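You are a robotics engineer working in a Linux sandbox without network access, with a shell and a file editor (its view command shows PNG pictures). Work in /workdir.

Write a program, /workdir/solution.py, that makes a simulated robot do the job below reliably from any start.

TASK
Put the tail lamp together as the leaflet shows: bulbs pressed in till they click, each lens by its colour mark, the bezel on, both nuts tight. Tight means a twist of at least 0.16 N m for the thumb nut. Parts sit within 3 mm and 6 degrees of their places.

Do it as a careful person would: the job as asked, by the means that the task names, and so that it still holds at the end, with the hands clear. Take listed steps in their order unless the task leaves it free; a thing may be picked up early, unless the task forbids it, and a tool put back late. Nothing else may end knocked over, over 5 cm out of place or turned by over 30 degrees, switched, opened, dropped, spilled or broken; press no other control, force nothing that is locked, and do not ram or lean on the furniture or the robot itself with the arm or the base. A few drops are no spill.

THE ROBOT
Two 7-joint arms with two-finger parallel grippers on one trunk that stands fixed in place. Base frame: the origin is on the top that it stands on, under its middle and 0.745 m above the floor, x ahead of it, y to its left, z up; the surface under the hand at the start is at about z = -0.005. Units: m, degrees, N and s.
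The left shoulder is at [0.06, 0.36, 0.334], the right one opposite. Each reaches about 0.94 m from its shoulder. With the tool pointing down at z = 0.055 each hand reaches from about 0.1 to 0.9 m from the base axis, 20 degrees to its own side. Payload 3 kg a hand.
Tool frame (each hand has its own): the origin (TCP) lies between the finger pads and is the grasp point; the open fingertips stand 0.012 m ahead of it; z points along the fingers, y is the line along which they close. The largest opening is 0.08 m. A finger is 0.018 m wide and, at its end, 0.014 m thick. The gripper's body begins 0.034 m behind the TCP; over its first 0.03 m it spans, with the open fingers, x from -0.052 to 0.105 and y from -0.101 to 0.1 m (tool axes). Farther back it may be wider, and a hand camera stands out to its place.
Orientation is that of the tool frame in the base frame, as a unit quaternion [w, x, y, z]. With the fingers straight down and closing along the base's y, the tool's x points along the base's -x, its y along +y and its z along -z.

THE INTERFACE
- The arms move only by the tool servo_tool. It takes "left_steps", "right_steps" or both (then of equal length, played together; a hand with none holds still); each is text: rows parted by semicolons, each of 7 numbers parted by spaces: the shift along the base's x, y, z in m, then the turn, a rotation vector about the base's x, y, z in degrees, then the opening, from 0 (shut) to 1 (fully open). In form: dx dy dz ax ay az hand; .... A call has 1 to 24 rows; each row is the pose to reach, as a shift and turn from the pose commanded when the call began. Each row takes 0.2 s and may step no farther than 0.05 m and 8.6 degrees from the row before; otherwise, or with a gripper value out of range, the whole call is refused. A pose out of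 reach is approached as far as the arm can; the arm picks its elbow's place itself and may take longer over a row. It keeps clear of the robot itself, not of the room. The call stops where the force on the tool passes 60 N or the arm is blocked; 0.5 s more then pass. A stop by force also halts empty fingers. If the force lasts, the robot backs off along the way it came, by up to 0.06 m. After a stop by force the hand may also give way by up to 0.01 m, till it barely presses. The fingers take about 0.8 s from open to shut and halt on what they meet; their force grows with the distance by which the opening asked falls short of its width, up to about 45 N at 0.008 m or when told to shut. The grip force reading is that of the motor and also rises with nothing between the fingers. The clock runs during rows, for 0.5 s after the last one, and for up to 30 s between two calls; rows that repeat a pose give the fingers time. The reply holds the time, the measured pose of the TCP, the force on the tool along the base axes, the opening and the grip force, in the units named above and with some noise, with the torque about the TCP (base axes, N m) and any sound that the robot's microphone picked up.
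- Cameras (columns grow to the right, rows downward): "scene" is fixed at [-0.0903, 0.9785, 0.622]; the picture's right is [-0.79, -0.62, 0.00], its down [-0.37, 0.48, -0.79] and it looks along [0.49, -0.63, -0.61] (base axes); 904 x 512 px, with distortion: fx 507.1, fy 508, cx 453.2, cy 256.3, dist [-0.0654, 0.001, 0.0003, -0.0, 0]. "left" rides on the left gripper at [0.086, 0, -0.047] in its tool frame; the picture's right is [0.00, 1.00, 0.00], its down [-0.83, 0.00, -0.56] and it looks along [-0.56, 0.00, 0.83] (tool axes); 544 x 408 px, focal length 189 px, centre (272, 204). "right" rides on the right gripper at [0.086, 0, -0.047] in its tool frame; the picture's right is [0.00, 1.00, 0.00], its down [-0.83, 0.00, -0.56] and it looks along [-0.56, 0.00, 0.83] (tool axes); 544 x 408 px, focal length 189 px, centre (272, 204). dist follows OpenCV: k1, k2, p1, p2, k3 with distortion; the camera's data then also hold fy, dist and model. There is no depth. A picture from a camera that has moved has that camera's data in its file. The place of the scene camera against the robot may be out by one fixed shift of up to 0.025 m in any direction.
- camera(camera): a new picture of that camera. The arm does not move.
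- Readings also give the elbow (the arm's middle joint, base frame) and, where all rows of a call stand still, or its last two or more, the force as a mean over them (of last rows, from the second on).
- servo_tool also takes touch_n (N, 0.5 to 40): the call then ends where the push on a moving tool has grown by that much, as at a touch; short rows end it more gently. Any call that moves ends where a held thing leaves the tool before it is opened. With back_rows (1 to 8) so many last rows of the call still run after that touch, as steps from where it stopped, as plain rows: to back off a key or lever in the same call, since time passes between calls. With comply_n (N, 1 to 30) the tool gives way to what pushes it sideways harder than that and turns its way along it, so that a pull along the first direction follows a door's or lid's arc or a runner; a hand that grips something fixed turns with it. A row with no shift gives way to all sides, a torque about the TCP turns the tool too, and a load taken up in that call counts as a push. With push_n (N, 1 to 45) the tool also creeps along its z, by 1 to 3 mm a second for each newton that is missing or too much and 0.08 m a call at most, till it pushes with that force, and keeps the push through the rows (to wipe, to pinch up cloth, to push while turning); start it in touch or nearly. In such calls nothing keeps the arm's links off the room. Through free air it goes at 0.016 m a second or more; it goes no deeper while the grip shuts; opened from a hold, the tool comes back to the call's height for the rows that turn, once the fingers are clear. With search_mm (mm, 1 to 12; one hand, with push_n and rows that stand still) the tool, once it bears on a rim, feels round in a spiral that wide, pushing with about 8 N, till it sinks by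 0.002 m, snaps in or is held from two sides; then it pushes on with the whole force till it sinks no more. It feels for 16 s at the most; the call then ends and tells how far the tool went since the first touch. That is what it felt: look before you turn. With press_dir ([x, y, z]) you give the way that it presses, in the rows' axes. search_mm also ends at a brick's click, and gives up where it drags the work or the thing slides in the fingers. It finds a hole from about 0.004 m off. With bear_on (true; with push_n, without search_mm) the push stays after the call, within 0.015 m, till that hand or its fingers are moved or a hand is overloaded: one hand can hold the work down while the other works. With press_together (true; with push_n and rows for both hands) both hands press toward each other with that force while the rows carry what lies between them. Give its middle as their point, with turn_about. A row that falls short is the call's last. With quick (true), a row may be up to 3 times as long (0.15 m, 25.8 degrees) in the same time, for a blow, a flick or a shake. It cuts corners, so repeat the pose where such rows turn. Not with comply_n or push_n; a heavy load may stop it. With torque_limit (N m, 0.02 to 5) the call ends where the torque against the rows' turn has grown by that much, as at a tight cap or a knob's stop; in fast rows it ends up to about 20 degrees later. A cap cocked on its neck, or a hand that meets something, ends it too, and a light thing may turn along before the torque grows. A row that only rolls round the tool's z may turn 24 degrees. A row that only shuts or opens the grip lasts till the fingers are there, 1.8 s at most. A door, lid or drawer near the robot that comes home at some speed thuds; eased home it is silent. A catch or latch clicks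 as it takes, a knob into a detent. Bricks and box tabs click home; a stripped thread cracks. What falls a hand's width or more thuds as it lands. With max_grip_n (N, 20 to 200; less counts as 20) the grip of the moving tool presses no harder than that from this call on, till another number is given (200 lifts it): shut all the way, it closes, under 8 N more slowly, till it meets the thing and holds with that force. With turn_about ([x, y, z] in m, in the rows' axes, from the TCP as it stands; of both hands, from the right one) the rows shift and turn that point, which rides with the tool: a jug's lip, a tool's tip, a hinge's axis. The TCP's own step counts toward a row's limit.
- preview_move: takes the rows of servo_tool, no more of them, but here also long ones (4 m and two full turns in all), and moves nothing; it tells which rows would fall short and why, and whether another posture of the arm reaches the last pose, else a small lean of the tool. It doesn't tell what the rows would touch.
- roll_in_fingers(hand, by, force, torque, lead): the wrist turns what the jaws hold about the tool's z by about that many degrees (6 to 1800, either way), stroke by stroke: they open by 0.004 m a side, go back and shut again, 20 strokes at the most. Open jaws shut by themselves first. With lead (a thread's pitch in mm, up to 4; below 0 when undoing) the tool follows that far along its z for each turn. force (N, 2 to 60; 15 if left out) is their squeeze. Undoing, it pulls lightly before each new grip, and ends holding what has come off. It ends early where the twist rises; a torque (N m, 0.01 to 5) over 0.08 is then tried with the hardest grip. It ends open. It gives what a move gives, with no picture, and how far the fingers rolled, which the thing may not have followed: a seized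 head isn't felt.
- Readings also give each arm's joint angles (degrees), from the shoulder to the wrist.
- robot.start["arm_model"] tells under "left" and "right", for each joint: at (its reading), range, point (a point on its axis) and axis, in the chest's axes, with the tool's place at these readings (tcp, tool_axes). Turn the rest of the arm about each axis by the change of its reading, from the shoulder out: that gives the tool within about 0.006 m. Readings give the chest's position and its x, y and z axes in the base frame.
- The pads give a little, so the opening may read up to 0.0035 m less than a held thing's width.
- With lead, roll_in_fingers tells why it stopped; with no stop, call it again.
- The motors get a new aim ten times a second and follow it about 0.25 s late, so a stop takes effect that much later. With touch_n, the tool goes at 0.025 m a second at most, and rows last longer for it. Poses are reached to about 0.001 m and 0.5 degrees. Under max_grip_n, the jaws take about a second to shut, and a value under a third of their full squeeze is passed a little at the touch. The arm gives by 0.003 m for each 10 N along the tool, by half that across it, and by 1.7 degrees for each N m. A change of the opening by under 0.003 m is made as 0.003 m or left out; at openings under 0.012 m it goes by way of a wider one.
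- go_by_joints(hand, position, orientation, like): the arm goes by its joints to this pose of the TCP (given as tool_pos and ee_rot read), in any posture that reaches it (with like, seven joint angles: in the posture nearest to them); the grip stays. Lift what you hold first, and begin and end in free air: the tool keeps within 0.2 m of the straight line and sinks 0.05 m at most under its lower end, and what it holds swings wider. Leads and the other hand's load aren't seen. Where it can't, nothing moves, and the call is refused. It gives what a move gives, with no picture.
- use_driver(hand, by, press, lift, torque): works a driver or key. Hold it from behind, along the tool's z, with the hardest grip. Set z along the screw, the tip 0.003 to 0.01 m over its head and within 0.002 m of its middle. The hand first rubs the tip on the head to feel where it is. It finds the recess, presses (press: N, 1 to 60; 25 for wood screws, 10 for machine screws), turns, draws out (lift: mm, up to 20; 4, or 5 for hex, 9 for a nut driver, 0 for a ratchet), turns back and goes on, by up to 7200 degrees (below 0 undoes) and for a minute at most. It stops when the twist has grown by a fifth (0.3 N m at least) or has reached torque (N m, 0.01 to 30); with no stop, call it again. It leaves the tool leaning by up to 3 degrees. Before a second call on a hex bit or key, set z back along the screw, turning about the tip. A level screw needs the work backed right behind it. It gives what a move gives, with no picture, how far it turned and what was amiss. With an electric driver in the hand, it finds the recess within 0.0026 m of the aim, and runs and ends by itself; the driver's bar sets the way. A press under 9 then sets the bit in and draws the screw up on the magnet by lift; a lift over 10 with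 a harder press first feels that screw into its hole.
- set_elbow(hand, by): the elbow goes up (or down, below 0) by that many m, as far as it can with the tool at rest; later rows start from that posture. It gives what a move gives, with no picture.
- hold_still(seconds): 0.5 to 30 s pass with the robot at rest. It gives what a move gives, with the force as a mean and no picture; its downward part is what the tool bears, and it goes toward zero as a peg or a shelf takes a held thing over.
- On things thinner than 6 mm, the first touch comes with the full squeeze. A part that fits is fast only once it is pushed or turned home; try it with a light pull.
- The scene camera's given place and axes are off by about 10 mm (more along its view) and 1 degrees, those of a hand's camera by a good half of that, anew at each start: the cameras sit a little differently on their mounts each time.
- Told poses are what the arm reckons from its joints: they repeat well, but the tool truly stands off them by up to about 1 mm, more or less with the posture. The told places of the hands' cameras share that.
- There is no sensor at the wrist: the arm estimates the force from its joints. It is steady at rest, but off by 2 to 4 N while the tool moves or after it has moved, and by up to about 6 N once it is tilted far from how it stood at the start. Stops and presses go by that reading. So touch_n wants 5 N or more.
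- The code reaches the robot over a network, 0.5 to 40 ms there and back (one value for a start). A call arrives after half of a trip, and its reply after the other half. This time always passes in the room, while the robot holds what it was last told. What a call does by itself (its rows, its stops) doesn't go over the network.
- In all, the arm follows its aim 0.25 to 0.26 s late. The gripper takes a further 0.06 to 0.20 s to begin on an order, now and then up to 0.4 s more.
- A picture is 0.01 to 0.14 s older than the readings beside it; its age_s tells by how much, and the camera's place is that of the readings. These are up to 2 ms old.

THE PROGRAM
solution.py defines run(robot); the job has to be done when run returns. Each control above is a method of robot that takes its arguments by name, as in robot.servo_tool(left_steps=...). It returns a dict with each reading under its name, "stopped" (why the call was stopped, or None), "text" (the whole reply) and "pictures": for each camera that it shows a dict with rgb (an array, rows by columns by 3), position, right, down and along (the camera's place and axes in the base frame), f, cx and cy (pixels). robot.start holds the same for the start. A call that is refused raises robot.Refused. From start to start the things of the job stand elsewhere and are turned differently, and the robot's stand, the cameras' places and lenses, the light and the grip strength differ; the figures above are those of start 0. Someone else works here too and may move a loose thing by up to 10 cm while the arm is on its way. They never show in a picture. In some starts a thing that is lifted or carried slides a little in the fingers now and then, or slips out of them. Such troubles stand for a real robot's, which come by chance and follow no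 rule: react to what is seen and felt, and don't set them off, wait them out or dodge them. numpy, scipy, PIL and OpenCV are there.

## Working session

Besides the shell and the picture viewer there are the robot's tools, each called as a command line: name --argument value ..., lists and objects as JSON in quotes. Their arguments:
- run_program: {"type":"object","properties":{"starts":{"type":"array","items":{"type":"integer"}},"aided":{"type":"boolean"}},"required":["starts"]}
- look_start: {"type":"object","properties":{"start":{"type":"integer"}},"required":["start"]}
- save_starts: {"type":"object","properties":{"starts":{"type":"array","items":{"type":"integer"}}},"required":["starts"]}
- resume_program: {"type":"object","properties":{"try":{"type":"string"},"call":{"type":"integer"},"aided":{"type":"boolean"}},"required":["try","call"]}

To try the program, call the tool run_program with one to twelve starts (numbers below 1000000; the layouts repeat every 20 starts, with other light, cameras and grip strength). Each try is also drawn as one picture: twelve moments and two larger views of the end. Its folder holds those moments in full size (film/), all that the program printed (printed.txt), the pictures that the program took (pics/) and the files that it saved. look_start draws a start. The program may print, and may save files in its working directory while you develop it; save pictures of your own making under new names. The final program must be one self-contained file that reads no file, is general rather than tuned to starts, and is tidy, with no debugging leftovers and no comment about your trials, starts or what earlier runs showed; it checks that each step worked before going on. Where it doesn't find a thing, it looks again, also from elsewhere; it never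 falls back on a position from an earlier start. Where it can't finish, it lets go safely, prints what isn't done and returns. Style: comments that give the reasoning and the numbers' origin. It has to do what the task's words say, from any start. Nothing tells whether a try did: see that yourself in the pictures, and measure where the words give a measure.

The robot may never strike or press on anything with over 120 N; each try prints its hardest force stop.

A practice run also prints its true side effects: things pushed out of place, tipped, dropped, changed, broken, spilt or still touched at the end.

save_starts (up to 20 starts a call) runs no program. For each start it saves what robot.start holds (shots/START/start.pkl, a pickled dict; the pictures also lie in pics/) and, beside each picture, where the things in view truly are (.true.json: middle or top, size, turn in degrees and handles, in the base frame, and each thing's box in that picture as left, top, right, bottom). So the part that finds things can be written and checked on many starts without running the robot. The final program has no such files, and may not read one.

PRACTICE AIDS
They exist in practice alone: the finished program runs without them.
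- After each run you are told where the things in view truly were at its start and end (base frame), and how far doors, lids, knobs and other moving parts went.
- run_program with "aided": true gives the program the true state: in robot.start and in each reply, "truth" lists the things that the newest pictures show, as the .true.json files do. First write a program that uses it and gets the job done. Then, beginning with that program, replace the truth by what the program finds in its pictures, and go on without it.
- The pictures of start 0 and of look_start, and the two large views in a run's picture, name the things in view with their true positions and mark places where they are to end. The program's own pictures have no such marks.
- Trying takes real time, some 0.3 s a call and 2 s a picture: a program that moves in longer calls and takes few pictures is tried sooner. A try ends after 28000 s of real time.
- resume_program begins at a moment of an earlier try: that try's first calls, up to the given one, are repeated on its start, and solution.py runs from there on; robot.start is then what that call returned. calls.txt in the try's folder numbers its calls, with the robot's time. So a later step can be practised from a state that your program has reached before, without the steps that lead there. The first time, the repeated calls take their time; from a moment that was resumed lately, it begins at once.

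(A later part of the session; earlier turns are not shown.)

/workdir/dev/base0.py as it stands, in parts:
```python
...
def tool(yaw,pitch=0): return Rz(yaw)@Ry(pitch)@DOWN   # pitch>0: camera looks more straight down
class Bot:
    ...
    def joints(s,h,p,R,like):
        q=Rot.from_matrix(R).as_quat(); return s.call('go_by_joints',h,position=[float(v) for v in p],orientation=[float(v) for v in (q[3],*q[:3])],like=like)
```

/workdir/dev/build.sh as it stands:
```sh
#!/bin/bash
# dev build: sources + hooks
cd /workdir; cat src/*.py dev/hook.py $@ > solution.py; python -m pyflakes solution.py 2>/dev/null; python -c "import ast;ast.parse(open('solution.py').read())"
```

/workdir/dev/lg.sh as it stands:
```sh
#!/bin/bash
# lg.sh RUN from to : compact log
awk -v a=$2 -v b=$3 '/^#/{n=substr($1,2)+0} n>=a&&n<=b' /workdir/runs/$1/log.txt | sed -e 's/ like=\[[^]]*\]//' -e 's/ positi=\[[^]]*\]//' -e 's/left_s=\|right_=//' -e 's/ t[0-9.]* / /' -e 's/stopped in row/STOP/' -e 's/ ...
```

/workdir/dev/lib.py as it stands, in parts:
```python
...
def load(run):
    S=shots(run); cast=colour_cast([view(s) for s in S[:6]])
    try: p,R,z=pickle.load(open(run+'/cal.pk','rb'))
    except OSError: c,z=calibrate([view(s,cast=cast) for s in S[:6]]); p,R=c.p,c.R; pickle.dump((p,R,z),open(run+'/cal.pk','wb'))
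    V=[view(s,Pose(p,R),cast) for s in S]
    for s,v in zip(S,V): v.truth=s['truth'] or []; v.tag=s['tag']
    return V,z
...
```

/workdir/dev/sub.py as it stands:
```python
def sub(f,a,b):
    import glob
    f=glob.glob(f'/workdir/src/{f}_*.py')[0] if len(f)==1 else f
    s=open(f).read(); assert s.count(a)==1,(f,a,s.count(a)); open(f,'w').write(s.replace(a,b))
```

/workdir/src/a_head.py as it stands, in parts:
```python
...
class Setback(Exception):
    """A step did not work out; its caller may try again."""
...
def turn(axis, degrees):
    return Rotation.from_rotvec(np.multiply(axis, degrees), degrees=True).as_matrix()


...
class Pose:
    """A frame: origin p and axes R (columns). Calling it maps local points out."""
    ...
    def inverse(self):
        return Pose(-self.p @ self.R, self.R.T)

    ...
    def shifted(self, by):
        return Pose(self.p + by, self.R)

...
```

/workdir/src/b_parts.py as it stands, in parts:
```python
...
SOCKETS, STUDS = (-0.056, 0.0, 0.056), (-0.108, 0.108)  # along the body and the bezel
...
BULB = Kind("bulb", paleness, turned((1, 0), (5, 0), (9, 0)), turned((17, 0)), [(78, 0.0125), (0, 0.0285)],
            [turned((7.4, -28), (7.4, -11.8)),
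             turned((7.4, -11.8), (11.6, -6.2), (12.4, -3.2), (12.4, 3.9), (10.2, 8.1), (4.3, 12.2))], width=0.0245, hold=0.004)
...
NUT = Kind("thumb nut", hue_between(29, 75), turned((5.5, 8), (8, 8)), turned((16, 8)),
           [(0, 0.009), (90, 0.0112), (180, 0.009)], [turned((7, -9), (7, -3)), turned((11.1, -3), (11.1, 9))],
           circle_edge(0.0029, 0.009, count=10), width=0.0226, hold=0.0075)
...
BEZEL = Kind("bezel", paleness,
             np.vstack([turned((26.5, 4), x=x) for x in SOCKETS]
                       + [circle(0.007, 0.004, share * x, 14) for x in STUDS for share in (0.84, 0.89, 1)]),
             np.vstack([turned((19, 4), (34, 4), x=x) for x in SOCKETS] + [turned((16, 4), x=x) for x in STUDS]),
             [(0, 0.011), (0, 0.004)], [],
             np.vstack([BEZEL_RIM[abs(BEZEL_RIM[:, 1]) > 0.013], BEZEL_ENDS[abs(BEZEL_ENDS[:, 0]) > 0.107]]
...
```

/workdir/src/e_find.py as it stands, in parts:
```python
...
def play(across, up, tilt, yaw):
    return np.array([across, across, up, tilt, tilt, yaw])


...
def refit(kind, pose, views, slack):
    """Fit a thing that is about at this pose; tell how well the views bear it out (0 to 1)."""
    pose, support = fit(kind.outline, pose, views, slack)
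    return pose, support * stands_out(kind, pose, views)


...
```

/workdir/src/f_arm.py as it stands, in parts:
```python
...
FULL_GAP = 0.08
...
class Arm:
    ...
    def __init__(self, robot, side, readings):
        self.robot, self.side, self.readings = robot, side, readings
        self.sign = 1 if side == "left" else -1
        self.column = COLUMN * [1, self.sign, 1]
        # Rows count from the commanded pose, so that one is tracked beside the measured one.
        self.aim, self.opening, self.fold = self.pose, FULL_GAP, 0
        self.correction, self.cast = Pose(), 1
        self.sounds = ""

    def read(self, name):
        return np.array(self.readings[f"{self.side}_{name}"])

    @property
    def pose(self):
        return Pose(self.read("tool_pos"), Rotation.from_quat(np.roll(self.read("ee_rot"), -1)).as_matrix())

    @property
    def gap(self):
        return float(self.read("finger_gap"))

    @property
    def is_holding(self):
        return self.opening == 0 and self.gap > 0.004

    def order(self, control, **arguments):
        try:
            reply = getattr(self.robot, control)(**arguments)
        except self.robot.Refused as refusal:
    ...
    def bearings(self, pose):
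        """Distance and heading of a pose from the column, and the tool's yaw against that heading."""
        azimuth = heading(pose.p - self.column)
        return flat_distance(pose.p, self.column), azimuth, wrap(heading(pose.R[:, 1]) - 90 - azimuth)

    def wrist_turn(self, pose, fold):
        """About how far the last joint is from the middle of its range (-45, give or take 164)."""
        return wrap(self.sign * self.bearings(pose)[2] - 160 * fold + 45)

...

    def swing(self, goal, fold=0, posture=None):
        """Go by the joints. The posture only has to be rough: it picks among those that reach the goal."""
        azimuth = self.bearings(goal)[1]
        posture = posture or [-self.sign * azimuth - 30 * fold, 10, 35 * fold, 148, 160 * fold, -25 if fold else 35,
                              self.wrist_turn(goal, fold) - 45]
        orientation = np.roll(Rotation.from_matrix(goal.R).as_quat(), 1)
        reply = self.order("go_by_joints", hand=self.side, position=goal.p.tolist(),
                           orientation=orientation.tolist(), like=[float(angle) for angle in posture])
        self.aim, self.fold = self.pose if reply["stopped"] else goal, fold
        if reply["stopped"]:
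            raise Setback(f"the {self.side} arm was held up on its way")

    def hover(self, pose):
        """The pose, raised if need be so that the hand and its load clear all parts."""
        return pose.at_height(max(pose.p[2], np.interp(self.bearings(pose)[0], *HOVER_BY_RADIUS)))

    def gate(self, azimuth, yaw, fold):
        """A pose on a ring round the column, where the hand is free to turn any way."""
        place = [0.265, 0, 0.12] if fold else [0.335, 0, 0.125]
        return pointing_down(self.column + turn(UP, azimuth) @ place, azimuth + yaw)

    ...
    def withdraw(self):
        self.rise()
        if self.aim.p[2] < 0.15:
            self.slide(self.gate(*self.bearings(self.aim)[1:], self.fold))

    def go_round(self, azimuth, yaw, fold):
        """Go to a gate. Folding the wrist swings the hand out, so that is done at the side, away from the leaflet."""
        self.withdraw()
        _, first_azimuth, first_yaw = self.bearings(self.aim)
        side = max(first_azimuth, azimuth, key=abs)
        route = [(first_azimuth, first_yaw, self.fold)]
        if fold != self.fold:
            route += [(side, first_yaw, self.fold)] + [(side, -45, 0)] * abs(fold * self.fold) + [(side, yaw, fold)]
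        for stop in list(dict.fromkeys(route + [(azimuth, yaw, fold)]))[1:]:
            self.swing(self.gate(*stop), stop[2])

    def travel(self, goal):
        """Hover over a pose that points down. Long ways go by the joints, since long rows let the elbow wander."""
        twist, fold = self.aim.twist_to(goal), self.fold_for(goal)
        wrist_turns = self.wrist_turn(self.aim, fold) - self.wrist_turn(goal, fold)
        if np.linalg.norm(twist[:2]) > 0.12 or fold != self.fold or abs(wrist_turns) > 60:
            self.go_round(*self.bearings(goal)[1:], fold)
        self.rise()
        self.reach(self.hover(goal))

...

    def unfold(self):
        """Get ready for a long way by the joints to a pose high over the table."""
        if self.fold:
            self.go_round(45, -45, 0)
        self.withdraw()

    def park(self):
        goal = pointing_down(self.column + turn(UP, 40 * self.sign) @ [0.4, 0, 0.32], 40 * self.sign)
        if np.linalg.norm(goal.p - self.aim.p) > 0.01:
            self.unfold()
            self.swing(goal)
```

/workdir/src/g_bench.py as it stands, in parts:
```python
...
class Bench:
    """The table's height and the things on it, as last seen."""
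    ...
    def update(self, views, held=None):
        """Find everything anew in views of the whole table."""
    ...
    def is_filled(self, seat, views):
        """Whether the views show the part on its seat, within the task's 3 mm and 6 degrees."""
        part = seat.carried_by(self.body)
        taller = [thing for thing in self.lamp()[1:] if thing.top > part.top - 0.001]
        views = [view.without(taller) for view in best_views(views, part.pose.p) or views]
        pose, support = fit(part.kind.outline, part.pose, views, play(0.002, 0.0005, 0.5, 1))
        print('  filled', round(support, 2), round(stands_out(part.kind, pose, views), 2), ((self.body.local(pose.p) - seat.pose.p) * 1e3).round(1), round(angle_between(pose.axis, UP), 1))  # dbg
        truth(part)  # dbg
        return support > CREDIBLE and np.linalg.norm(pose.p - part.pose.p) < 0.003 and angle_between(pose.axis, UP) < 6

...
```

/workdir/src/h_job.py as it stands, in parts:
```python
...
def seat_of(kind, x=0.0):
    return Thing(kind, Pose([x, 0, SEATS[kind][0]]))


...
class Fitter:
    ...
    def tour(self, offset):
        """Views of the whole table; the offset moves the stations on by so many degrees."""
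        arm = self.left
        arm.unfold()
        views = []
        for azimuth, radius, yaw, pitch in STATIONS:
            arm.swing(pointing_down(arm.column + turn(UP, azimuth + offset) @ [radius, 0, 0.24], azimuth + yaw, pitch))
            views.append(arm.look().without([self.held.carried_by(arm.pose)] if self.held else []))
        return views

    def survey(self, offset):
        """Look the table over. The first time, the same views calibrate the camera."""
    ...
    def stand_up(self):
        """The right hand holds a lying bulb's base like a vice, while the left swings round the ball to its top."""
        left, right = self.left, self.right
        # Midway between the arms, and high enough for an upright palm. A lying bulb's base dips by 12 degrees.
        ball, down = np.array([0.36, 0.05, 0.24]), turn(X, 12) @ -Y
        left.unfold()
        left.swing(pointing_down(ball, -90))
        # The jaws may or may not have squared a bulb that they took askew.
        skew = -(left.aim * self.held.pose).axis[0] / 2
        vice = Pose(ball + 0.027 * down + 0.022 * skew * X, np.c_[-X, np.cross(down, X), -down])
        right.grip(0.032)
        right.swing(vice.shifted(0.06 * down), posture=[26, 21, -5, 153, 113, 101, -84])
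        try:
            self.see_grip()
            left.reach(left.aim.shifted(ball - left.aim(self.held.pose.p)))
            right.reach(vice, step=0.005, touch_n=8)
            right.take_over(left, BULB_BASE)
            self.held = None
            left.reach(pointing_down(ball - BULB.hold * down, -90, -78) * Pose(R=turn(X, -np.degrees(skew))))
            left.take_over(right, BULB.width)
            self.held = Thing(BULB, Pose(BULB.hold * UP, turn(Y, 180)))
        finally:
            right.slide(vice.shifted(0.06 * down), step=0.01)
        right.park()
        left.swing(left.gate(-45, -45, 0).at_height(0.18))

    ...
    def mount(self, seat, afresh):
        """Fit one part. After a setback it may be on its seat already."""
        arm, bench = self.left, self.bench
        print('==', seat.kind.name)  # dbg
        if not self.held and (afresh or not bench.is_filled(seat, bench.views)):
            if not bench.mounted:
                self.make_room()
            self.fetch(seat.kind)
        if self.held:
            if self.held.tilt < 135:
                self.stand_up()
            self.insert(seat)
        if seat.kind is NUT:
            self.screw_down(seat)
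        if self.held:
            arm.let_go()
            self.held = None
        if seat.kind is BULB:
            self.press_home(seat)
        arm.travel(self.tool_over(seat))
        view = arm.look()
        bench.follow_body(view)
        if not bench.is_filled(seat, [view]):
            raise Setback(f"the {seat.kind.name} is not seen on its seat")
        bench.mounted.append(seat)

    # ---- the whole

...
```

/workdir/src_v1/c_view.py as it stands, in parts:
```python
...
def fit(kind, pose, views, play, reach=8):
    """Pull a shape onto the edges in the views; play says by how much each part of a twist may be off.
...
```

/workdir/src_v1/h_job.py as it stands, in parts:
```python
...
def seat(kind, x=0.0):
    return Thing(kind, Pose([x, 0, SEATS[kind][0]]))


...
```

```bash
cd /workdir && python3 - <<'E'
exec(open('dev/sub.py').read())
sub('f','''        self.aim, self.opening, self.fold = self.pose, FULL_GAP, 0
''','''        self.aim, self.opening = self.pose, FULL_GAP
''')
sub('f','''    @property
    def is_holding(self):''','''    @property
    def fold(self):
        """The way (-1, 0 or 1) the wrist is folded: the forearm rolled over and the wrist bent backward."""
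        roll, bend = self.read("joint angles")[4:6]
        return int(np.sign(roll)) if abs(roll) > 90 and bend < 20 else 0

    @property
    def is_holding(self):''')
s=open('src/f_arm.py').read()
a=s.index('    def swing('); b=s.index('    def hover(')
s=s[:a]+'''    def posture_for(self, pose, fold):
        """Joint angles that are right at the gates, and elsewhere good enough to pick among the solutions."""
        azimuth, last = self.bearings(pose)[1], self.wrist_turn(pose, fold) - 45
        middle = [9, 53 * fold, 150, 162 * fold, -26] if fold else [-9, 0, 168, 0, 21]
        return [-self.sign * azimuth - 48 * fold, *middle, last]

    def pose_in(self, posture):
        """Where the arm model has the tool at these joint angles."""
        model = self.robot.start["arm_model"][self.side]
        pose = Pose(model["tcp"], np.transpose(model["tool_axes"]))
        for point, axis, angle in reversed(list(zip(model["point"], model["axis"], posture - model["at"]))):
            pose = Pose(point, turn(axis, angle)) * Pose(point).inverse() * pose
        return pose.shifted(self.robot.start["chest position"])

    def swing(self, goal, posture=None):
        """Go by the joints."""
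        posture = self.posture_for(goal, self.fold) if posture is None else posture
        orientation = np.roll(Rotation.from_matrix(goal.R).as_quat(), 1)
        reply = self.order("go_by_joints", hand=self.side, position=goal.p.tolist(),
                           orientation=orientation.tolist(), like=[float(angle) for angle in posture])
        self.aim = self.pose if reply["stopped"] else goal
        if reply["stopped"]:
            raise Setback(f"the {self.side} arm was stopped on its way")

'''+s[b:]
a=s.index('    def go_round('); b=s.index('    def travel(')
s=s[:a]+'''    def refold(self, fold):
        """Change the wrist's fold, by way of none. That swings the hand out, so it is done far from the leaflet."""
        self.withdraw()
        if fold != self.fold:
            self.swing(self.gate(60 * self.sign, self.bearings(self.aim)[2], self.fold))
            for stage in (0, fold) if fold and self.fold else (fold,):
                goal = self.posture_for(self.gate(60 * self.sign, self.sign * (160 * stage - 45), stage), stage)
                # The hand tips by 20 degrees on the way, which with a load is allowed only bit by bit.
                for posture in np.linspace(self.read("joint angles"), goal, 8)[1:]:
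                    self.swing(self.pose_in(posture), posture)

'''+s[b:]
open('src/f_arm.py','w').write(s)
sub('f','''            self.go_round(*self.bearings(goal)[1:], fold)
''','''            self.refold(fold)
            self.swing(self.gate(*self.bearings(goal)[1:], fold))
''')
sub('f','''    def unfold(self):
        """Get ready for a long way by the joints to a pose high over the table."""
        if self.fold:
            self.go_round(45, -45, 0)
        self.withdraw()

''','')
sub('f','self.unfold()','self.refold(0)')
sub('h','arm.unfold()','arm.refold(0)')
sub('h','left.unfold()','left.refold(0)')
E
cat > dev/t.py <<'E'
exec(open('dev/lib.py').read())
import io,contextlib
def truth(t): pass
V,z=load('runs/017_start5'); b=Bench(z)
with contextlib.redirect_stdout(io.StringIO()): b.update(V[:6])
seats=([seat_of(BULB, x) for x in SOCKETS] + [seat_of(*lens) for lens in zip(b.lens_order, SOCKETS)]+ [seat_of(BEZEL)] + [seat_of(NUT, x) for x in STUDS])
L=open('runs/017_start5/log.txt').read().split('\n'); post=[int(L[i-2].split()[-1]) for i,l in enumerate(L) if l.startswith('  mounted')]
for k,i in enumerate(post):
    b.mounted=seats[:k]; print(seats[k].kind.name,end=' '); b.is_filled(seats[k],[V[i]]); b.mounted=seats[:k+1]; print('     next',end=''); b.is_filled(seats[k+1],[V[i]])
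for k,i in((0,13),(1,36),(3,64),(7,92)):
    print(V[i].tool.p,V[i+5].tool.p)
    b.mounted=seats[:k]; print(seats[k].kind.name,end=' '); b.is_filled(seats[k],V[i:i+6]); b.mounted=seats[:k+1]; print('     next',end=''); b.is_filled(seats[k+1],V[i:i+6])
E
python3 dev/t.py
```

```text
bulb   filled 0.81 1.0 [-0.3  0.   0.1] 0.1
     next  filled 0.34 0.19 [-4.5  0.2 -0.3] 0.1
bulb   filled 0.85 1.0 [ 0.  -0.1  0.2] 0.1
     next  filled 0.31 0.2 [-2.1 -3.1 -0.1] 0.2
bulb   filled 0.84 1.0 [ 1.  -0.3  0.3] 0.1
     next  filled 0.18 0.0 [ 0.5  1.  -0. ] 0.2
orange lens   filled 0.81 1.0 [-1.   0.1  0. ] 0.1
     next  filled 0.3 0.0 [-0.2 -2.6 -0.1] 0.2
red lens   filled 0.73 1.0 [-1.   0.2 -0. ] 0.1
     next  filled 0.25 0.74 [ 1.5 -1.6  0.1] 0.1
white lens   filled 0.75 1.0 [-0.4  0.3  0.4] 0.2
     next  filled 0.32 0.31 [ 1.5 -0.5 -0. ] 0.2
bezel   filled 0.91 0.69 [-0.7  1.   0.1] 0.2
     next  filled 0.35 0.0 [ 1.3 -0.5 -0. ] 0.1
thumb nut   filled 0.75 1.0 [-1.8 -1.4 -0.1] 0.1
     next  filled 0.03 0.0 [-0.1 -0.2 -0. ] 0.1
[0.25 0.69 0.24] [0.285 0.092 0.24 ]
bulb   filled 0.57 0.96 [-0.8  0.8  0.2] 0.1
     next  filled 0.46 0.24 [ 0.8 -1.4  0.1] 0.1
[0.25  0.689 0.24 ] [0.285 0.092 0.24 ]
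bulb   filled 0.61 1.0 [-0.1  1.1  0.3] 0.1
     next  filled 0.44 0.12 [3.7 0.4 0.1] 0.2
[0.25  0.689 0.24 ] [0.285 0.092 0.24 ]
orange lens   filled 0.67 1.0 [-0.9 -0.1  0.1] 0.2
     next  filled 0.28 0.0 [0.8 4.8 0.1] 0.1
[0.25  0.689 0.24 ] [0.285 0.092 0.24 ]
thumb nut   filled 0.72 0.9 [-0.7 -1.1 -0.3] 0.1
     next  filled 0.32 0.0 [ 2.   0.5 -0.1] 0.2
```

```bash
cd /workdir && python3 - <<'E'
exec(open('dev/sub.py').read())
sub('g','pose, support = fit(part.kind.outline, part.pose, views, play(0.002, 0.0005, 0.5, 1))','pose, support = refit(part.kind, part.pose, views, play(0.002, 0.0005, 0.5, 1))')
sub('h','''        if not bench.is_filled(seat, [view]):
            raise Setback(f"the {seat.kind.name} is not seen on its seat")
''','''        if not bench.is_filled(seat, [view]):
            self.survey(offset=0)  # a highlight can spoil a single view
            if not bench.is_filled(seat, bench.views):
                raise Setback(f"the {seat.kind.name} is not seen on its seat")
''')
E
bash dev/build.sh; cat > dev/sm.py <<'E'
import sys,glob,re
# one line per attempt
for d in sorted(glob.glob('/workdir/runs/'+sys.argv[1])):
    print('---',d.split('/')[-1]); out=''
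    for l in open(d+'/log.txt'):
        l=l.rstrip(); w=l.split()
        nums=lambda s:[float(x) for x in re.findall(r'-?\d+\.?\d*',s)]
        if l.startswith('=='): print(out) if out else 0; out=w[1][:5]+':'
        elif l.startswith('  grasp'): out+=f" g{w[1]}{'M' if w[3]=='True' else ''} r{nums(l)[2]:.2f}"
        elif l.startswith('  held'): n=nums(l); out+=f" h{n[0]*100:.0f}"+(f"{n[1:]}" if n[0]<.6 or abs(n[1])>2.5 or abs(n[3]-5.5)>3.5 or 5<abs(n[4])<50 or abs(n[5])>5 else '')
        elif l.startswith('  body') and float(w[1])<.55: out+=' b'+w[1]
        elif l.startswith('  follow') and float(w[1])<.6: out+=' fo'+w[1]
        elif l.startswith('  short'): n=nums(l)[-3:]; out+=f" SEARCH{n}" if 'search' in l else f" s{n[0]}"
        elif l.startswith('  click'): out+=' click'+w[2]
        elif l.startswith('  strokes'): out+=' n'+w[1]
        elif l.startswith('  filled'): n=nums(l); out+=f" F{n[0]*100:.0f}/{(n[2]**2+n[3]**2+n[4]**2)**.5:.1f}"
        elif l.startswith('Setback'): out+=f' !{call}'+l[8:70]
        elif l.startswith(('Not f','The tail')): out+='\n'+l
        elif l.startswith('#'):
            call=w[0]
            if 'heard' in l and 'snap' not in l: out+=f' [{call} '+l.split('heard:')[1][:20]+']'
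            if 'left the tool' in l or 'held thing' in l: out+=f' [{call} LEFT TOOL]'
            if 'out of reach' in l or 'fell short' in l: out+=f' [{call} reach]'
    print(out)
E
```

```text
(no output)
```

run_program --starts '[0,1,2,3]' --aided true

```text
start 0: the program ran to its end; ended at 1219 s after 858 calls; force stops 0; side effects: none; picture: runs/024_start0/film.png
truly, at the start (base frame, m): lamp body middle [0.313, 0.262, 0.014], turned -58.0 degrees; orange lens middle [0.332, 0.55, 0.023], turned -86.0 degrees; red lens middle [0.32, 0.72, 0.023], turned -86.0 degrees; white lens middle [0.336, 0.635, 0.023], turned -86.0 degrees; chrome bezel middle [0.392, -0.019, 0.01], turned 3.0 degrees; pearl bulb middle [0.2, 0.724, 0.01], turned -59.0 degrees; pearl bulb middle [0.281, 0.657, 0.01], turned -15.0 degrees; pearl bulb middle [0.173, 0.62, 0.01], turned 32.0 degrees; thumb nut middle [0.238, 0.53, 0.008], turned -86.0 degrees; thumb nut middle [0.377, -0.095, 0.008], turned -87.0 degrees; tail lamp leaflet middle [0.557, 0.289, 0.128], turned -89.0 degrees; black parts tray middle [0.394, -0.049, 0.002], turned -87.0 degrees; black parts tray middle [0.286, 0.632, 0.002], turned -86.0 degrees
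truly, at the end (base frame, m): lamp body middle [0.335, 0.261, 0.014], turned -68.0 degrees; orange lens middle [0.314, 0.313, 0.035], turned 45.0 degrees; red lens middle [0.334, 0.261, 0.035], turned 15.0 degrees; white lens middle [0.355, 0.209, 0.035], turned -154.0 degrees; chrome bezel middle [0.335, 0.26, 0.018], turned -68.0 degrees; thumb nut middle [0.374, 0.161, 0.031], turned 48.0 degrees; thumb nut middle [0.295, 0.361, 0.031], turned 98.0 degrees; black parts tray middle [0.285, 0.632, 0.002], turned -86.0 degrees; tail lamp leaflet middle [0.557, 0.289, 0.128], turned -89.0 degrees; red t-shirt middle [0.32, -0.281, 0.024], its own corners (two of the hem, then the upper outer ends) [[0.343, -0.29, 0.001], [0.313, -0.278, 0.052], [0.22, -0.287, 0.0], [0.416, -0.271, 0.0]], the middle of its top edge [0.223, -0.202, 0.003], 23% lying open
calls 858 shots 87 cpu 57

start 1: the program ran to its end; ended at 1099 s after 772 calls; force stops 0; side effects: none; picture: runs/024_start1/film.png
truly, at the start (base frame, m): lamp body middle [0.275, 0.348, 0.01], turned 146.0 degrees; orange lens middle [0.341, 0.556, 0.019], turned -83.0 degrees; red lens middle [0.322, 0.725, 0.019], turned -83.0 degrees; white lens middle [0.341, 0.642, 0.019], turned -83.0 degrees; chrome bezel middle [0.375, -0.016, 0.006], turned 8.0 degrees; pearl bulb middle [0.251, 0.719, 0.007], turned -129.0 degrees; pearl bulb middle [0.198, 0.668, 0.007], turned 43.0 degrees; pearl bulb middle [0.18, 0.606, 0.007], turned 54.0 degrees; thumb nut middle [0.248, 0.532, 0.004], turned -83.0 degrees; thumb nut middle [0.365, -0.093, 0.004], turned -82.0 degrees; black parts tray middle [0.379, -0.046, -0.002], turned -82.0 degrees; tail lamp leaflet middle [0.575,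 0.305, 0.124], turned -81.0 degrees; black parts tray middle [0.291, 0.636, -0.002], turned -83.0 degrees; red t-shirt middle [0.364, -0.275, 0.02], its own corners (two of the hem, then the upper outer ends) [[0.387, -0.283, -0.003], [0.356, -0.272, 0.048], [0.264, -0.285, -0.004], [0.459, -0.261, -0.004]], the middle of its top edge [0.263, -0.2, -0.001], 23% lying open; shallow basket middle [0.364, -0.262, 0.016], turned 7.0 degrees
truly, at the end (base frame, m): lamp body middle [0.315, 0.35, 0.01], turned 111.0 degrees; orange lens middle [0.334, 0.298, 0.031], turned -122.0 degrees; red lens middle [0.314, 0.35, 0.031], turned 37.0 degrees; white lens middle [0.295, 0.402, 0.031], turned 28.0 degrees; chrome bezel middle [0.315, 0.35, 0.014], turned -69.0 degrees; thumb nut middle [0.276, 0.45, 0.027], turned -119.0 degrees; thumb nut middle [0.353, 0.249, 0.027], turned -69.0 degrees; black parts tray middle [0.291, 0.636, -0.002], turned -83.0 degrees; tail lamp leaflet middle [0.575, 0.305, 0.124], turned -81.0 degrees
calls 772 shots 65 cpu 29

start 2: the program ran to its end; ended at 1258 s after 864 calls; force stops 0; side effects: none; picture: runs/024_start2/film.png
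truly, at the start (base frame, m): lamp body middle [0.316, 0.247, 0.015], turned 159.0 degrees; orange lens middle [0.334, 0.466, 0.023], turned -84.0 degrees; red lens middle [0.315, 0.635, 0.023], turned -84.0 degrees; white lens middle [0.334, 0.552, 0.023], turned -84.0 degrees; chrome bezel middle [0.329, -0.051, 0.011], turned 4.0 degrees; pearl bulb middle [0.246, 0.649, 0.011], turned -70.0 degrees; pearl bulb middle [0.28, 0.548, 0.011], turned -22.0 degrees; pearl bulb middle [0.217, 0.517, 0.011], turned -157.0 degrees; thumb nut middle [0.241, 0.443, 0.009], turned -84.0 degrees; thumb nut middle [0.315, -0.127, 0.009], turned -86.0 degrees; black parts tray middle [0.285, 0.546, 0.003], turned -84.0 degrees; tail lamp leaflet middle [0.571, 0.201, 0.128], turned -84.0 degrees; black parts tray middle [0.332, -0.081, 0.003], turned -86.0 degrees
truly, at the end (base frame, m): lamp body middle [0.335, 0.247, 0.015], turned 113.0 degrees; orange lens middle [0.357, 0.196, 0.035], turned -110.0 degrees; red lens middle [0.335, 0.247, 0.035], turned 20.0 degrees; white lens middle [0.313, 0.298, 0.035], turned -160.0 degrees; chrome bezel middle [0.335, 0.247, 0.019], turned -67.0 degrees; thumb nut middle [0.292, 0.346, 0.037], turned 145.0 degrees; thumb nut middle [0.378, 0.148, 0.032], turned -52.0 degrees; black parts tray middle [0.285, 0.546, 0.003], turned -84.0 degrees; red t-shirt middle [0.369, -0.33, 0.024], its own corners (two of the hem, then the upper outer ends) [[0.392, -0.338, 0.001], [0.361, -0.327, 0.052], [0.269, -0.34, 0.001], [0.464, -0.316, 0.001]], the middle of its top edge [0.268, -0.255, 0.003], 23% lying open; shallow basket middle [0.369, -0.317, 0.021], turned 7.0 degrees
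calls 864 shots 103 cpu 66

start 3: the program ran to its end; ended at 1059 s after 736 calls; force stops 0; side effects: none; picture: runs/024_start3/film.png
truly, at the start (base frame, m): lamp body middle [0.35, 0.276, 0.017], turned -81.0 degrees; orange lens middle [0.34, 0.477, 0.026], turned -83.0 degrees; red lens middle [0.319, 0.646, 0.026], turned -83.0 degrees; white lens middle [0.34, 0.563, 0.026], turned -83.0 degrees; chrome bezel middle [0.437, -0.078, 0.013], turned 4.0 degrees; pearl bulb middle [0.168, 0.634, 0.014], turned -37.0 degrees; pearl bulb middle [0.177, 0.571, 0.014], turned -118.0 degrees; pearl bulb middle [0.215, 0.495, 0.014], turned 132.0 degrees; thumb nut middle [0.267, 0.453, 0.011], turned -163.0 degrees; thumb nut middle [0.422, -0.154, 0.011], turned -86.0 degrees; tail lamp leaflet middle [0.582, 0.24, 0.131], turned -83.0 degrees; black parts tray middle [0.439, -0.108, 0.005], turned -86.0 degrees; black parts tray middle [0.29, 0.556, 0.005], turned -83.0 degrees
truly, at the end (base frame, m): lamp body middle [0.352, 0.279, 0.017], turned -84.0 degrees; orange lens middle [0.346, 0.335, 0.038], turned -128.0 degrees; red lens middle [0.352, 0.279, 0.038], turned 9.0 degrees; white lens middle [0.358, 0.223, 0.038], turned -156.0 degrees; chrome bezel middle [0.352, 0.279, 0.021], turned -84.0 degrees; thumb nut middle [0.364, 0.172, 0.034], turned -47.0 degrees; thumb nut middle [0.34, 0.386, 0.034], turned 96.0 degrees; black parts tray middle [0.29, 0.556, 0.005], turned -83.0 degrees; red t-shirt middle [0.373, -0.354, 0.027], its own corners (two of the hem, then the upper outer ends) [[0.396, -0.362, 0.004], [0.366, -0.351, 0.055], [0.274, -0.365, 0.003], [0.468, -0.339, 0.003]], the middle of its top edge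 [0.272, -0.28, 0.006], 23% lying open; shallow basket middle [0.373, -0.34, 0.023], turned 7.0 degrees
calls 736 shots 68 cpu 36
```

```bash
cd /workdir && python3 dev/sm.py '024*'
```

```text
--- 024_start0
bulb: g6.5 r0.27 g4.4 r0.37 h86 h85 h94 s2.3 click11.1 F84/1.0
bulb: g3.3 r0.40 h95 h89 h87 s11.2 s1.9 click9.4 F86/0.9
bulb: g1.3 r0.27 !#202 the fingers met something beside the bulb.
bulb: F10/0.7 g3.2 r0.27 !#250 the fingers met something beside the bulb.
bulb: F10/1.8 g2.5 r0.27 !#298 the fingers met something beside the bulb.
bulb: F7/2.7 g2.9 r0.27 h86[0.2, 0.2, 4.0, 55.1, 9.4] h86 h88 s2.4 click15.1 F91/1.0
orang: g6.6 r0.33 h65 h71 s-0.4 F88/0.7
red: g6.6 r0.44 h69 h74 s0.3 F77/0.5
white: g6.6 r0.39 h73 h74 s0.2 F75/0.9
bezel: g5.3 r0.51 h78 h79 s1.0 F32/0.7 F51/0.8
thumb: g6.6 r0.56 h72 h73 s6.5 n24 F83/0.1
thumb: g6.5 r0.24 h77 h82 s11.3 s6.8 n25 F86/0.2
The tail lamp is assembled.
--- 024_start1
bulb: g6.6 r0.21 g5.3 r0.33 h94 h84 h88 s2.9 click39.7 F76/0.9
bulb: g2.8 r0.42 h88[-4.6, -0.0, 4.6, 55.9, -1.6] h87[-0.7, 0.2, 2.3, -0.9, -7.6] h88[-0.5, 0.0, 1.9, -1.0, -8.5] s2.7 click35.5 F86/1.0
bulb: g0.8M r0.27 !#233 the bulb had to be moved into the open.
bulb: F4/3.0 g6.2 r0.32 h96 h82 h87 s2.1 click24.1 F88/1.0
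orang: g6.6 r0.34 h74 h73 s1.2 F87/0.8
red: g6.5 r0.45 h67 h72 s0.8 F84/0.6
white: g6.6 r0.40 h70 h74 s0.8 F78/1.0
bezel: g5.6 r0.49 h78 h81 s1.0 F46/0.7
thumb: g6.6 r0.55 h77 h82 s12.0 s6.9 n24 F87/0.1
thumb: g6.5 r0.25 h79 h78 s6.5 n24 F88/0.2
The tail lamp is assembled.
--- 024_start2
bulb: g6.5 r0.28 g2.0 r0.29 h80[-0.9, -0.1, 4.8, 54.4, 13.5] h85 h91 s2.1 click27.7 F93/1.1
bulb: g-3.7M r0.23 !#141 the bulb had to be moved into the open.
bulb: F4/2.5 g6.6 r0.32 h95 h77 h90 s11.5 s2.0 click23.7 F83/0.9
bulb: g-3.8M r0.34 !#254 the bulb had to be moved into the open.
bulb: F4/4.3 g6.1 r0.32 h97 h79 h90 s2.4 click35.3 F85/1.1
orang: g6.6 r0.29 h68 h75 s0.1 F82/0.6
red: g6.6 r0.38 h73 h68 s-0.0 F74/0.4
white: g6.6 r0.34 h78 h72 s1.4 F84/0.9
bezel: g6.2 r0.49 !#471 the fingers met something beside the bezel.
bezel: F9/2.9 g6.2 r0.49 h77 h78 s1.3 F47/0.5
thumb: g6.6 r0.55 h80 h81 s10.9 s6.3 !#595 servo_tool was refused: row 1 steps farther than a row can; n
thumb: F34/1.6 g6.5 r0.20 h79 h77 s22.8 s22.8 SEARCH[22.7, -1.6, -0.3] !#657 the thumb nut did not find its seat.
thumb: F66/1.9 n17 F87/0.1
thumb: g6.3 r0.20 h82 h88 s6.8 n4 F67/3.4 F51/1.8
The tail lamp is assembled.
--- 024_start3
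bulb: g6.5 r0.25 h82 h84 h91 s2.3 click0.1 F86/1.2
bulb: g3.6 r0.29 h74[-0.2, 0.3, 3.6, 55.4, 9.5] h82 h95 s2.2 click16.5 F79/1.3
bulb: g0.3M r0.21 !#200 the bulb had to be moved into the open.
bulb: F5/2.3 g6.3 r0.33 h87 h84 h89 s0.8 click0.8 F92/1.5
orang: g6.6 r0.30 h77 h78 s1.1 F88/0.9
red: g6.6 r0.39 h77 h77 s-0.1 F80/0.4
white: g6.6 r0.35 h77 h76 s1.7 F79/0.9
bezel: g5.6 r0.58 h81 h81 s32.9 s14.2 SEARCH[1.2, 0.9, -0.4] F41/0.6 F63/0.8
thumb: g6.6 r0.63 h76 h79 s6.5 n24 F85/0.4
thumb: g6.6 r0.23 h80 h81 s6.9 n24 F86/0.3
The tail lamp is assembled.
```

```bash
cd /workdir && L="bash dev/lg.sh"; $L 024_start0 197 202 170; $L 024_start0 249 250 170; $L 024_start0 297 298 170; $L 024_start0 344 347 170; echo; $L 024_start2 469 471 170; $L 024_start2 589 595 170; echo;  $L 024_start2 803 826 150 | grep -v max_gr
```

```text
#197 l 1x[0 0 0 0 0 0 0.39] max_gr=200 -> [0.1694 0.6081 0.1102] F[-0.3 0.7 -1.0] Tz0.08 g0.032/0.1 q[-111 12 52 149 157 -25 -175]  
#198 l 22x[0 0 -0.0656 0 0 0 0.39] touch_=6 -> [0.1695 0.6083 0.0444] F[-0.9 2.8 -0.3] Tz0.14 g0.032/0.0 q[-87 21 32 150 137 -16 -151]  
#200 shot 22
  follow 0.94 [ 1.1  1.4 -0. ]
    truth pearl bulb [0.177, 0.615, 0.01] err [ 0.  -0.2 -0.1] tilt 78 78.0 yaw -33.0 -140.7
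#201 l 1x[0.0011 0.0014 0 0 0 0 0.39] -> [0.1711 0.6098 0.0447] F[-0.9 2.6 0.3] Tz0.09 g0.032/0.0 q[-87 21 32 150 137 -16 -151]  
#202 l 10x[0 0 -0.029 0 0 0 0.39] touch_=6 -> [0.1715 0.6102 0.0213] F[2.0 2.0 1.6] Tz0.03 g0.032/0.0 q[-76 24 22 150 132 -12 -144] STOP 10 changed 
Setback: the fingers met something beside the bulb.
#249 l 1x[-0.0001 0.0001 0 -0 -0 -0 0.39] -> [0.1707 0.6096 0.0446] F[-0.4 2.9 0.5] Tz-0.07 g0.032/0.0 q[-87 21 32 151 136 -16 -153]  
#250 l 10x[0 0 -0.029 0 0 0 0.39] touch_=6 -> [0.1705 0.6097 0.021] F[0.0 0.8 0.4] Tz-0.08 g0.032/0.1 q[-75 23 22 151 130 -11 -146] STOP 10 changed 
Setback: the fingers met something beside the bulb.
#297 l 1x[0.0003 0.0003 0 0 0 -0 0.39] -> [0.1699 0.6091 0.0449] F[0.9 1.4 -0.5] Tz0.2 g0.032/0.2 q[-87 21 33 151 135 -16 -151]  
#298 l 10x[0 0 -0.029 0 0 0 0.39] touch_=6 -> [0.1701 0.6096 0.0212] F[0.6 1.7 1.0] Tz0.13 g0.032/0.1 q[-75 23 22 151 130 -11 -143] STOP 10 changed 
Setback: the fingers met something beside the bulb.
#344 shot 46
  follow 0.88 [ 0.3  0.3 -0. ]
    truth pearl bulb [0.176, 0.614, 0.01] err [ 1.1 -0.  -0.1] tilt 78 78.0 yaw -34.0 -147.0
#345 l 1x[0.0003 0.0003 0 0 -0 0 0.39] -> [0.1709 0.6097 0.0449] F[-0.5 0.9 0.2] Tz0.13 g0.032/0.0 q[-87 21 33 150 135 -16 -150]  
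#346 l 10x[0 0 -0.029 0 0 0 0.39] touch_=6 -> [0.1705 0.6097 0.0156] F[0.3 1.4 0.4] Tz-0.03 g0.032/0.1 q[-73 24 20 151 129 -10 -142]  
#347 l 1x[0 0 0 0 0 0 0] max_gr=30 -> [0.1705 0.6096 0.0156] F[0.3 1.4 0.6] Tz-0.02 g0.0235/26.7 q[-73 24 20 151 129 -10 -142]  

#469 shot 59
  follow 0.93 [-0.   0.4  0.1]
    truth chrome bezel [0.329, -0.051, 0.011] err [2.4 0.2 1. ] tilt 0 0.2 yaw 4.0 4.3
#470 l 1x[-0 0.0004 0 0 0 0 0.93] -> [0.3317 -0.0513 0.036] F[-1.3 -0.6 1.7] Tz-0.06 g0.075/0.0 q[56 25 1 137 -2 18 -118]  
#471 l 7x[0 0 -0.0181 0 0 0 0.93] touch_=6 -> [0.3314 -0.0506 0.0223] F[-1.8 -0.2 -0.3] Tz-0.02 g0.075/0.1 q[56 28 1 136 -2 16 -118] STOP 7 changed  
Setback: the fingers met something beside the bezel.
#589 l 8x[0 0 -0.0003 0 -0 -96 0] torque=0.25 -> [0.3801 0.1472 0.0414] F[-2.8 1.5 -0.2] Tz0.09 g0.0223/35.0 q[20 16 10 157 -17 8 -69]  
#590 l 1x[0 0 0 0 0 0 0.38] max_gr=200 -> [0.3801 0.1473 0.0414] F[-1.4 1.1 -0.4] Tz0.16 g0.0304/0.1 q[20 16 10 157 -17 8 -69]  
#591 l 5x[0 0 0 -0 0 96 0.38] -> [0.3807 0.1479 0.0416] F[-1.9 -0.3 -0.8] Tz-0.18 g0.0304/0.0 q[44 15 -7 157 14 8 5]  
#592 l 1x[0 0 0 0 0 0 0] max_gr=200 -> [0.3808 0.1477 0.0417] F[-1.7 -1.8 -0.5] Tz-0.26 g0.0226/35.0 q[44 15 -7 157 14 8 5]  
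#593 l 8x[0 0 -0.0003 0 -0 -96 0] torque=0.25 -> [0.3807 0.1476 0.0416] F[-0.5 0.2 -0.4] Tz-0.13 g0.0226/35.4 q[40 15 -4 157 9 7 -7] STOP 3 (left hand): the torque grew b
#594 l 1x[0 0 0 0 0 0 0.38] max_gr=200 -> [0.3807 0.1476 0.0416] F[-0.5 0.5 -0.4] Tz-0.15 g0.0307/0.1 q[40 15 -4 157 9 7 -7]  
#595 REFUSED servo_tool 1x[-0.0007 0.0004 0.0023 0.13 0.13 15.89 0.38] row 1 steps farther than a row can; nothing moved
Setback: servo_tool was refused: row 1 steps farther than a row can; nothing moved.

#804 l 4x[0 0 0.0785 0 0 0 0] -> [0.2423 0.4445 0.0956] F[-0.4 0.4 -1.3] Tz-0.2 g0.0226/26.9 q[43 8 -77 162 -155 -18 -8]  
#805 l 3x[0.0574 0.0268 0.0242 -0 -0 -0 0] -> [0.3002 0.4718 0.1201] F[-3.0 0.1 -1.8] Tz-0.01 g0.0226/26.7 q[41 16 -76 152 -146 -28 -15]  
#806 go_by l -> [0.3247 0.3439 0.1197] F[-2.0 2.0 0.5] Tz-0.17 g0.0226/27.4 q[54 10 -55 150 -162 -26 -84]  
#807 l 2x[-0.0318 0.0019 -0.0137 0.03 -0.2 -0 0] -> [0.2929 0.3457 0.1065] F[0.0 2.6 2.0] Tz0.01 g0.0226/26.9 q[61 8 -64 156 -159 -22 -89]  
#809 shot 94
  held 0.82 [-0.3  0.1  8. ] [-0.3 -0.2]
    truth thumb nut [0.291, 0.347, 0.097] err [ 1.6 -1.2  1.2] tilt 0 0.4 yaw 162.0 -117.1
  body 0.89 [-0.2 -0.1 -0.2  0.   0.  -0.4]
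    truth lamp body [0.335, 0.247, 0.015] err [ 1.  -0.  -0.1] tilt 0 0.1 yaw 113.0 113.3
#810 l 5x[0.0007 0.0001 -0.0485 0.34 0.14 -0.42 0] -> [0.2931 0.346 0.0576] F[-2.6 2.3 1.6] Tz0.01 g0.0226/27.2 q[32 15 -41 158 -137 -14 -117]  
#812 shot 95
  held 0.88 [-0.1 -0.4  8. ] [-0.6 -0.2]
    truth thumb nut [0.291, 0.347, 0.049] err [ 2.3 -0.9  0.8] tilt 0 0.2 yaw 161.0 -117.3
  body 0.87 [ 0.9  0.5  0.2 -0.  -0.   0.2]
    truth lamp body [0.335, 0.247, 0.015] err [1.8 0.5 0.1] tilt 0 0.1 yaw 113.0 113.6
#813 l 1x[-0.0001 0.0003 0.0001 0.22 0.11 0.24 0] -> [0.2929 0.3458 0.0578] F[-2.5 2.1 1.7] Tz0.01 g0.0226/27.7 q[32 15 -41 158 -137 -14 -116]  
#814 l 8x[0 0 -0.022 0 0 0 0] touch_=6 -> [0.2934 0.3464 0.0467] F[-1.0 1.7 -2.4] Tz0.07 g0.0226/27.2 q[23 16 -33 159 -133 -11 -122] STOP 6 changed  
  short 6.8 off [0.1 0.2]
#815 l 4x[0 0 -0.0003 0 0 -48 0] torque=0.25 -> [0.2926 0.3461 0.0464] F[-2.8 1.9 0.6] Tz-0.15 g0.0226/27.0 q[15 16 -20 155 -152 -11 -146]  
#817 l 5x[0 0 0 -0 -0 96 0.38] -> [0.2927 0.3467 0.0468] F[-1.0 0.9 -1.0] Tz-0.07 g0.0304/0.1 q[34 17 -46 162 -118 -14 -91]  
#819 l 8x[0 0 -0.0003 0 -0 -96 0] torque=0.25 -> [0.293 0.3467 0.0465] F[-1.8 0.7 -0.9] Tz-0.11 g0.0226/35.4 q[14 16 -18 155 -155 -10 -143]  
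#821 l 5x[0 0 0 -0 0 96 0.38] -> [0.2934 0.3463 0.0464] F[0.0 1.3 -0.3] Tz0.03 g0.0304/0.2 q[32 18 -45 161 -120 -14 -89]  
#823 l 8x[0 0 -0.0003 0 -0 -96 0] torque=0.25 -> [0.2929 0.3463 0.0462] F[-1.7 1.3 0.4] Tz-0.05 g0.0229/35.4 q[14 16 -17 155 -157 -10 -140]  
#825 l 5x[0 0 0 -0 0 96 0.38] -> [0.293 0.3462 0.046] F[-1.6 1.0 0.5] Tz-0.11 g0.0307/0.0 q[32 18 -44 161 -121 -13 -87]  
```

```bash
cd /workdir && grep -h -i "roll" runs/0[01]*/log.txt runs/0[01]*/printed.txt 2>/dev/null | sed -e 's/ -> .* q\[[^]]*\]//' | cut -c1-330 | head -12; L="bash dev/lg.sh"; grep -n -B12 -A8 "short 32.9" runs/024_start3/log.txt | sed -e 's/left_s=//' -e 's/ t[0-9.]* servo//' | cut -d- -f2- | cut -c1-200
```

```text
-- roll_in_fingers {'by': 720, 'force': 15, 'torque': 0.2, 'lead': 1} None 
 time_s: 99.4 | left_tool_pos: [0.4037, 0.2359, 0.0419] | left_ee_rot: [0.002, 0.925, 0.381, -0.008] | left_wrist_force: [-0.6, 0.2, 1.4] | left_mean force: [-0.54, 0.23, 1.28] | left_torque: [0.0, 0.01, -0.13] | left_finger_gap: 0.0356 | left_finger_force: 0.0 | left_joint angles: [-6.7, 15.0, 19.1, 158.8, -28.1, 8.7, -95.5] | 
-- roll_in_fingers {'by': 720, 'force': 15, 'torque': 0.2, 'lead': 1} None 
 time_s: 148.6 | left_tool_pos: [0.4022, 0.2372, 0.0394] | left_ee_rot: [0.003, 0.925, 0.379, -0.014] | left_wrist_force: [1.2, -0.8, -0.2] | left_mean force: [1.17, -0.63, -0.22] | left_torque: [0.1, 0.25, -0.12] | left_finger_gap: 0.0356 | left_finger_force: 0.1 | left_joint angles: [-16.0, 16.9, 25.9, 157.7, -37.4, 10.3, -89.
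-- roll_in_fingers {'by': 720, 'force': 15, 'torque': 0.2, 'lead': 1} the twist at the wrist rose to the torque asked for 
 time_s: 212.3 | left_tool_pos: [0.4011, 0.2393, 0.0372] | left_ee_rot: [0.005, 0.886, 0.463, -0.014] | left_wrist_force: [1.5, 0.0, 2.0] | left_mean force: [1.26, 0.15, 1.87] | left_torque: [-0.1, 0.26, -0.21] | left_finger_gap: 0.0354 | left_finger_force: 0.2 | left_joint angles: [-16.3, 17.4, 25.3, 157.9, -39.3, 9.4, -77.9] |
-- roll_in_fingers {'by': 720, 'force': 15, 'torque': 0.2, 'lead': 1} the twist at the wrist rose to the torque asked for 
 time_s: 259.2 | left_tool_pos: [0.4005, 0.2397, 0.0386] | left_ee_rot: [-0.001, 0.582, 0.813, -0.004] | left_wrist_force: [-0.4, 1.3, 1.3] | left_mean force: [-0.35, 1.15, 1.12] | left_torque: [-0.17, 0.07, -0.12] | left_finger_gap: 0.0356 | left_finger_force: 0.1 | left_joint angles: [-0.2, 14.9, 13.0, 159.7, -26.1, 6.7, -32.9
-- roll_in_fingers {'by': 60, 'force': 15, 'torque': 0.3, 'lead': 1} None 
 time_s: 229.2 | left_tool_pos: [0.4011, 0.2389, 0.0375] | left_ee_rot: [0.008, 0.989, -0.146, -0.01] | left_wrist_force: [-0.2, -0.2, 0.6] | left_mean force: [-0.12, -0.63, 0.58] | left_torque: [0.01, 0.07, -0.01] | left_finger_gap: 0.0361 | left_finger_force: 0.0 | left_joint angles: [-31.5, 21.1, 37.9, 155.7, -54.3, 14.7, -13
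-- roll_in_fingers {'by': 60, 'force': 15, 'torque': 0.5, 'lead': 1} None 
 time_s: 235.6 | left_tool_pos: [0.4007, 0.2392, 0.0378] | left_ee_rot: [0.014, 0.783, -0.621, -0.003] | left_wrist_force: [0.6, -0.4, 1.3] | left_mean force: [0.74, -0.36, 1.12] | left_torque: [0.02, 0.28, -0.02] | left_finger_gap: 0.0361 | left_finger_force: 0.0 | left_joint angles: [-42.6, 25.5, 47.1, 154.5, -63.6, 19.3, -192
  held 0.81 [ 0.2 -0.2  5.8] [ 0.  -0.1]
    truth chrome bezel [0.35, 0.276, 0.107] err [-0.5  0.4  0.1] tilt 0 0.1 yaw -81.0 -81.1
  body 0.78 [-0.1  0.7 -0.3  0.2  0.1 -0. ]
    truth lamp body [0.35, 0.277, 0.017] err [-0.   0.  -0.8] tilt 0 0.2 yaw -81.0 -81.3
#427 l 4x[-0.0003 0.0007 -0.0372 0.03 0.11 -0.06 0] -> [0.3495 0.2771 0.076] F[-1.2 1.6 -1.1] Tz0.14 g0.0583/29.1 q[-16 20 40 144 145 -24 -26]  
#429 shot 50
  held 0.81 [ 0.4 -0.4  5.9] [-0.1 -0. ]
    truth chrome bezel [0.35, 0.277, 0.07] err [ 0.  -0.1 -0.1] tilt 0 0.1 yaw -81.0 -81.1
  body 0.78 [ 0.1  0.1  0.2  0.  -0.2  0.1]
    truth lamp body [0.35, 0.277, 0.017] err [-0.   0.2 -0.6] tilt 0 0.1 yaw -81.0 -81.3
#430 l 1x[-0.0003 0.0003 0.0004 0.07 0.08 0.05 0] -> [0.3495 0.2772 0.0758] F[-1.1 1.6 -1.1] Tz0.13 g0.0583/28.7 q[-16 20 40 144 145 -24 -26]  
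#431 l 18x[0 0 -0.054 0 0 0 0] touch_=6 -> [0.3492 0.2778 0.0593] F[-0.4 1.3 -0.6] Tz0.06 g0.0583/28.9 q[-11 22 36 145 141 -21 -21] stopped in row 8 (left hand): the force on the tool changed  
0.3  0.3]
#432 l 8x[0 0 0 0 0 0 0] push_n=10 -> [0.3497 0.2777 0.0406] F[-0.8 0.9 1.4] Tz0.06 g0.0583/29.0 q[-5 24 31 145 138 -19 -17]  
  short {} 14.2 off [-0.2 -0.3]
#433 l 8x[0 0 0 0 0 0 0] push_n=10 search=4 -> [0.35 0.2767 0.0276] F[-2.6 3.3 8.5] Tz0.29 g0.0583/29.3 q[-2 26 29 145 133 -17 -12]  the left tool went since the first touch: [0.0, -0.0008, 0.0]
  short {'search_mm': 4} 1.2 off [ 0.9 -0.4]
#434 l 1x[0 0 0 0 0 0 0.85] max_gr=200 -> [0.35 0.2767 0.0276] F[-1.9 1.7 1.7] Tz0.03 g0.0684/0.0 q[-3 26 29 145 133 -17 -12]  
#435 l 5x[0 0 0.0856 0 0 0 0.85] -> [0.3499 0.2763 0.111] F[-0.3 0.4 0.1] Tz0.1 g0.0684/0.1 q[-28 17 52 144 151 -29 -32]  
#436 l 1x[0.0001 0.0004 0.0022 -0.16 -0.01 -0.48 0.85] -> [0.3508 0.2771 0.1134] F[-1.3 -0.4 -0.1] Tz-0.01 g0.0684/0.1 q[-29 17 53 144 151 -29 -33]  
#437 l 1x[-0 0.0005 -0 0 0 0.47 0.85] -> [0.3508 0.277 0.1133] F[-0.2 -0.1 0.0] Tz0.01 g0.0684/0.1 q[-29 17 53 144 151 -29 -33]  
```

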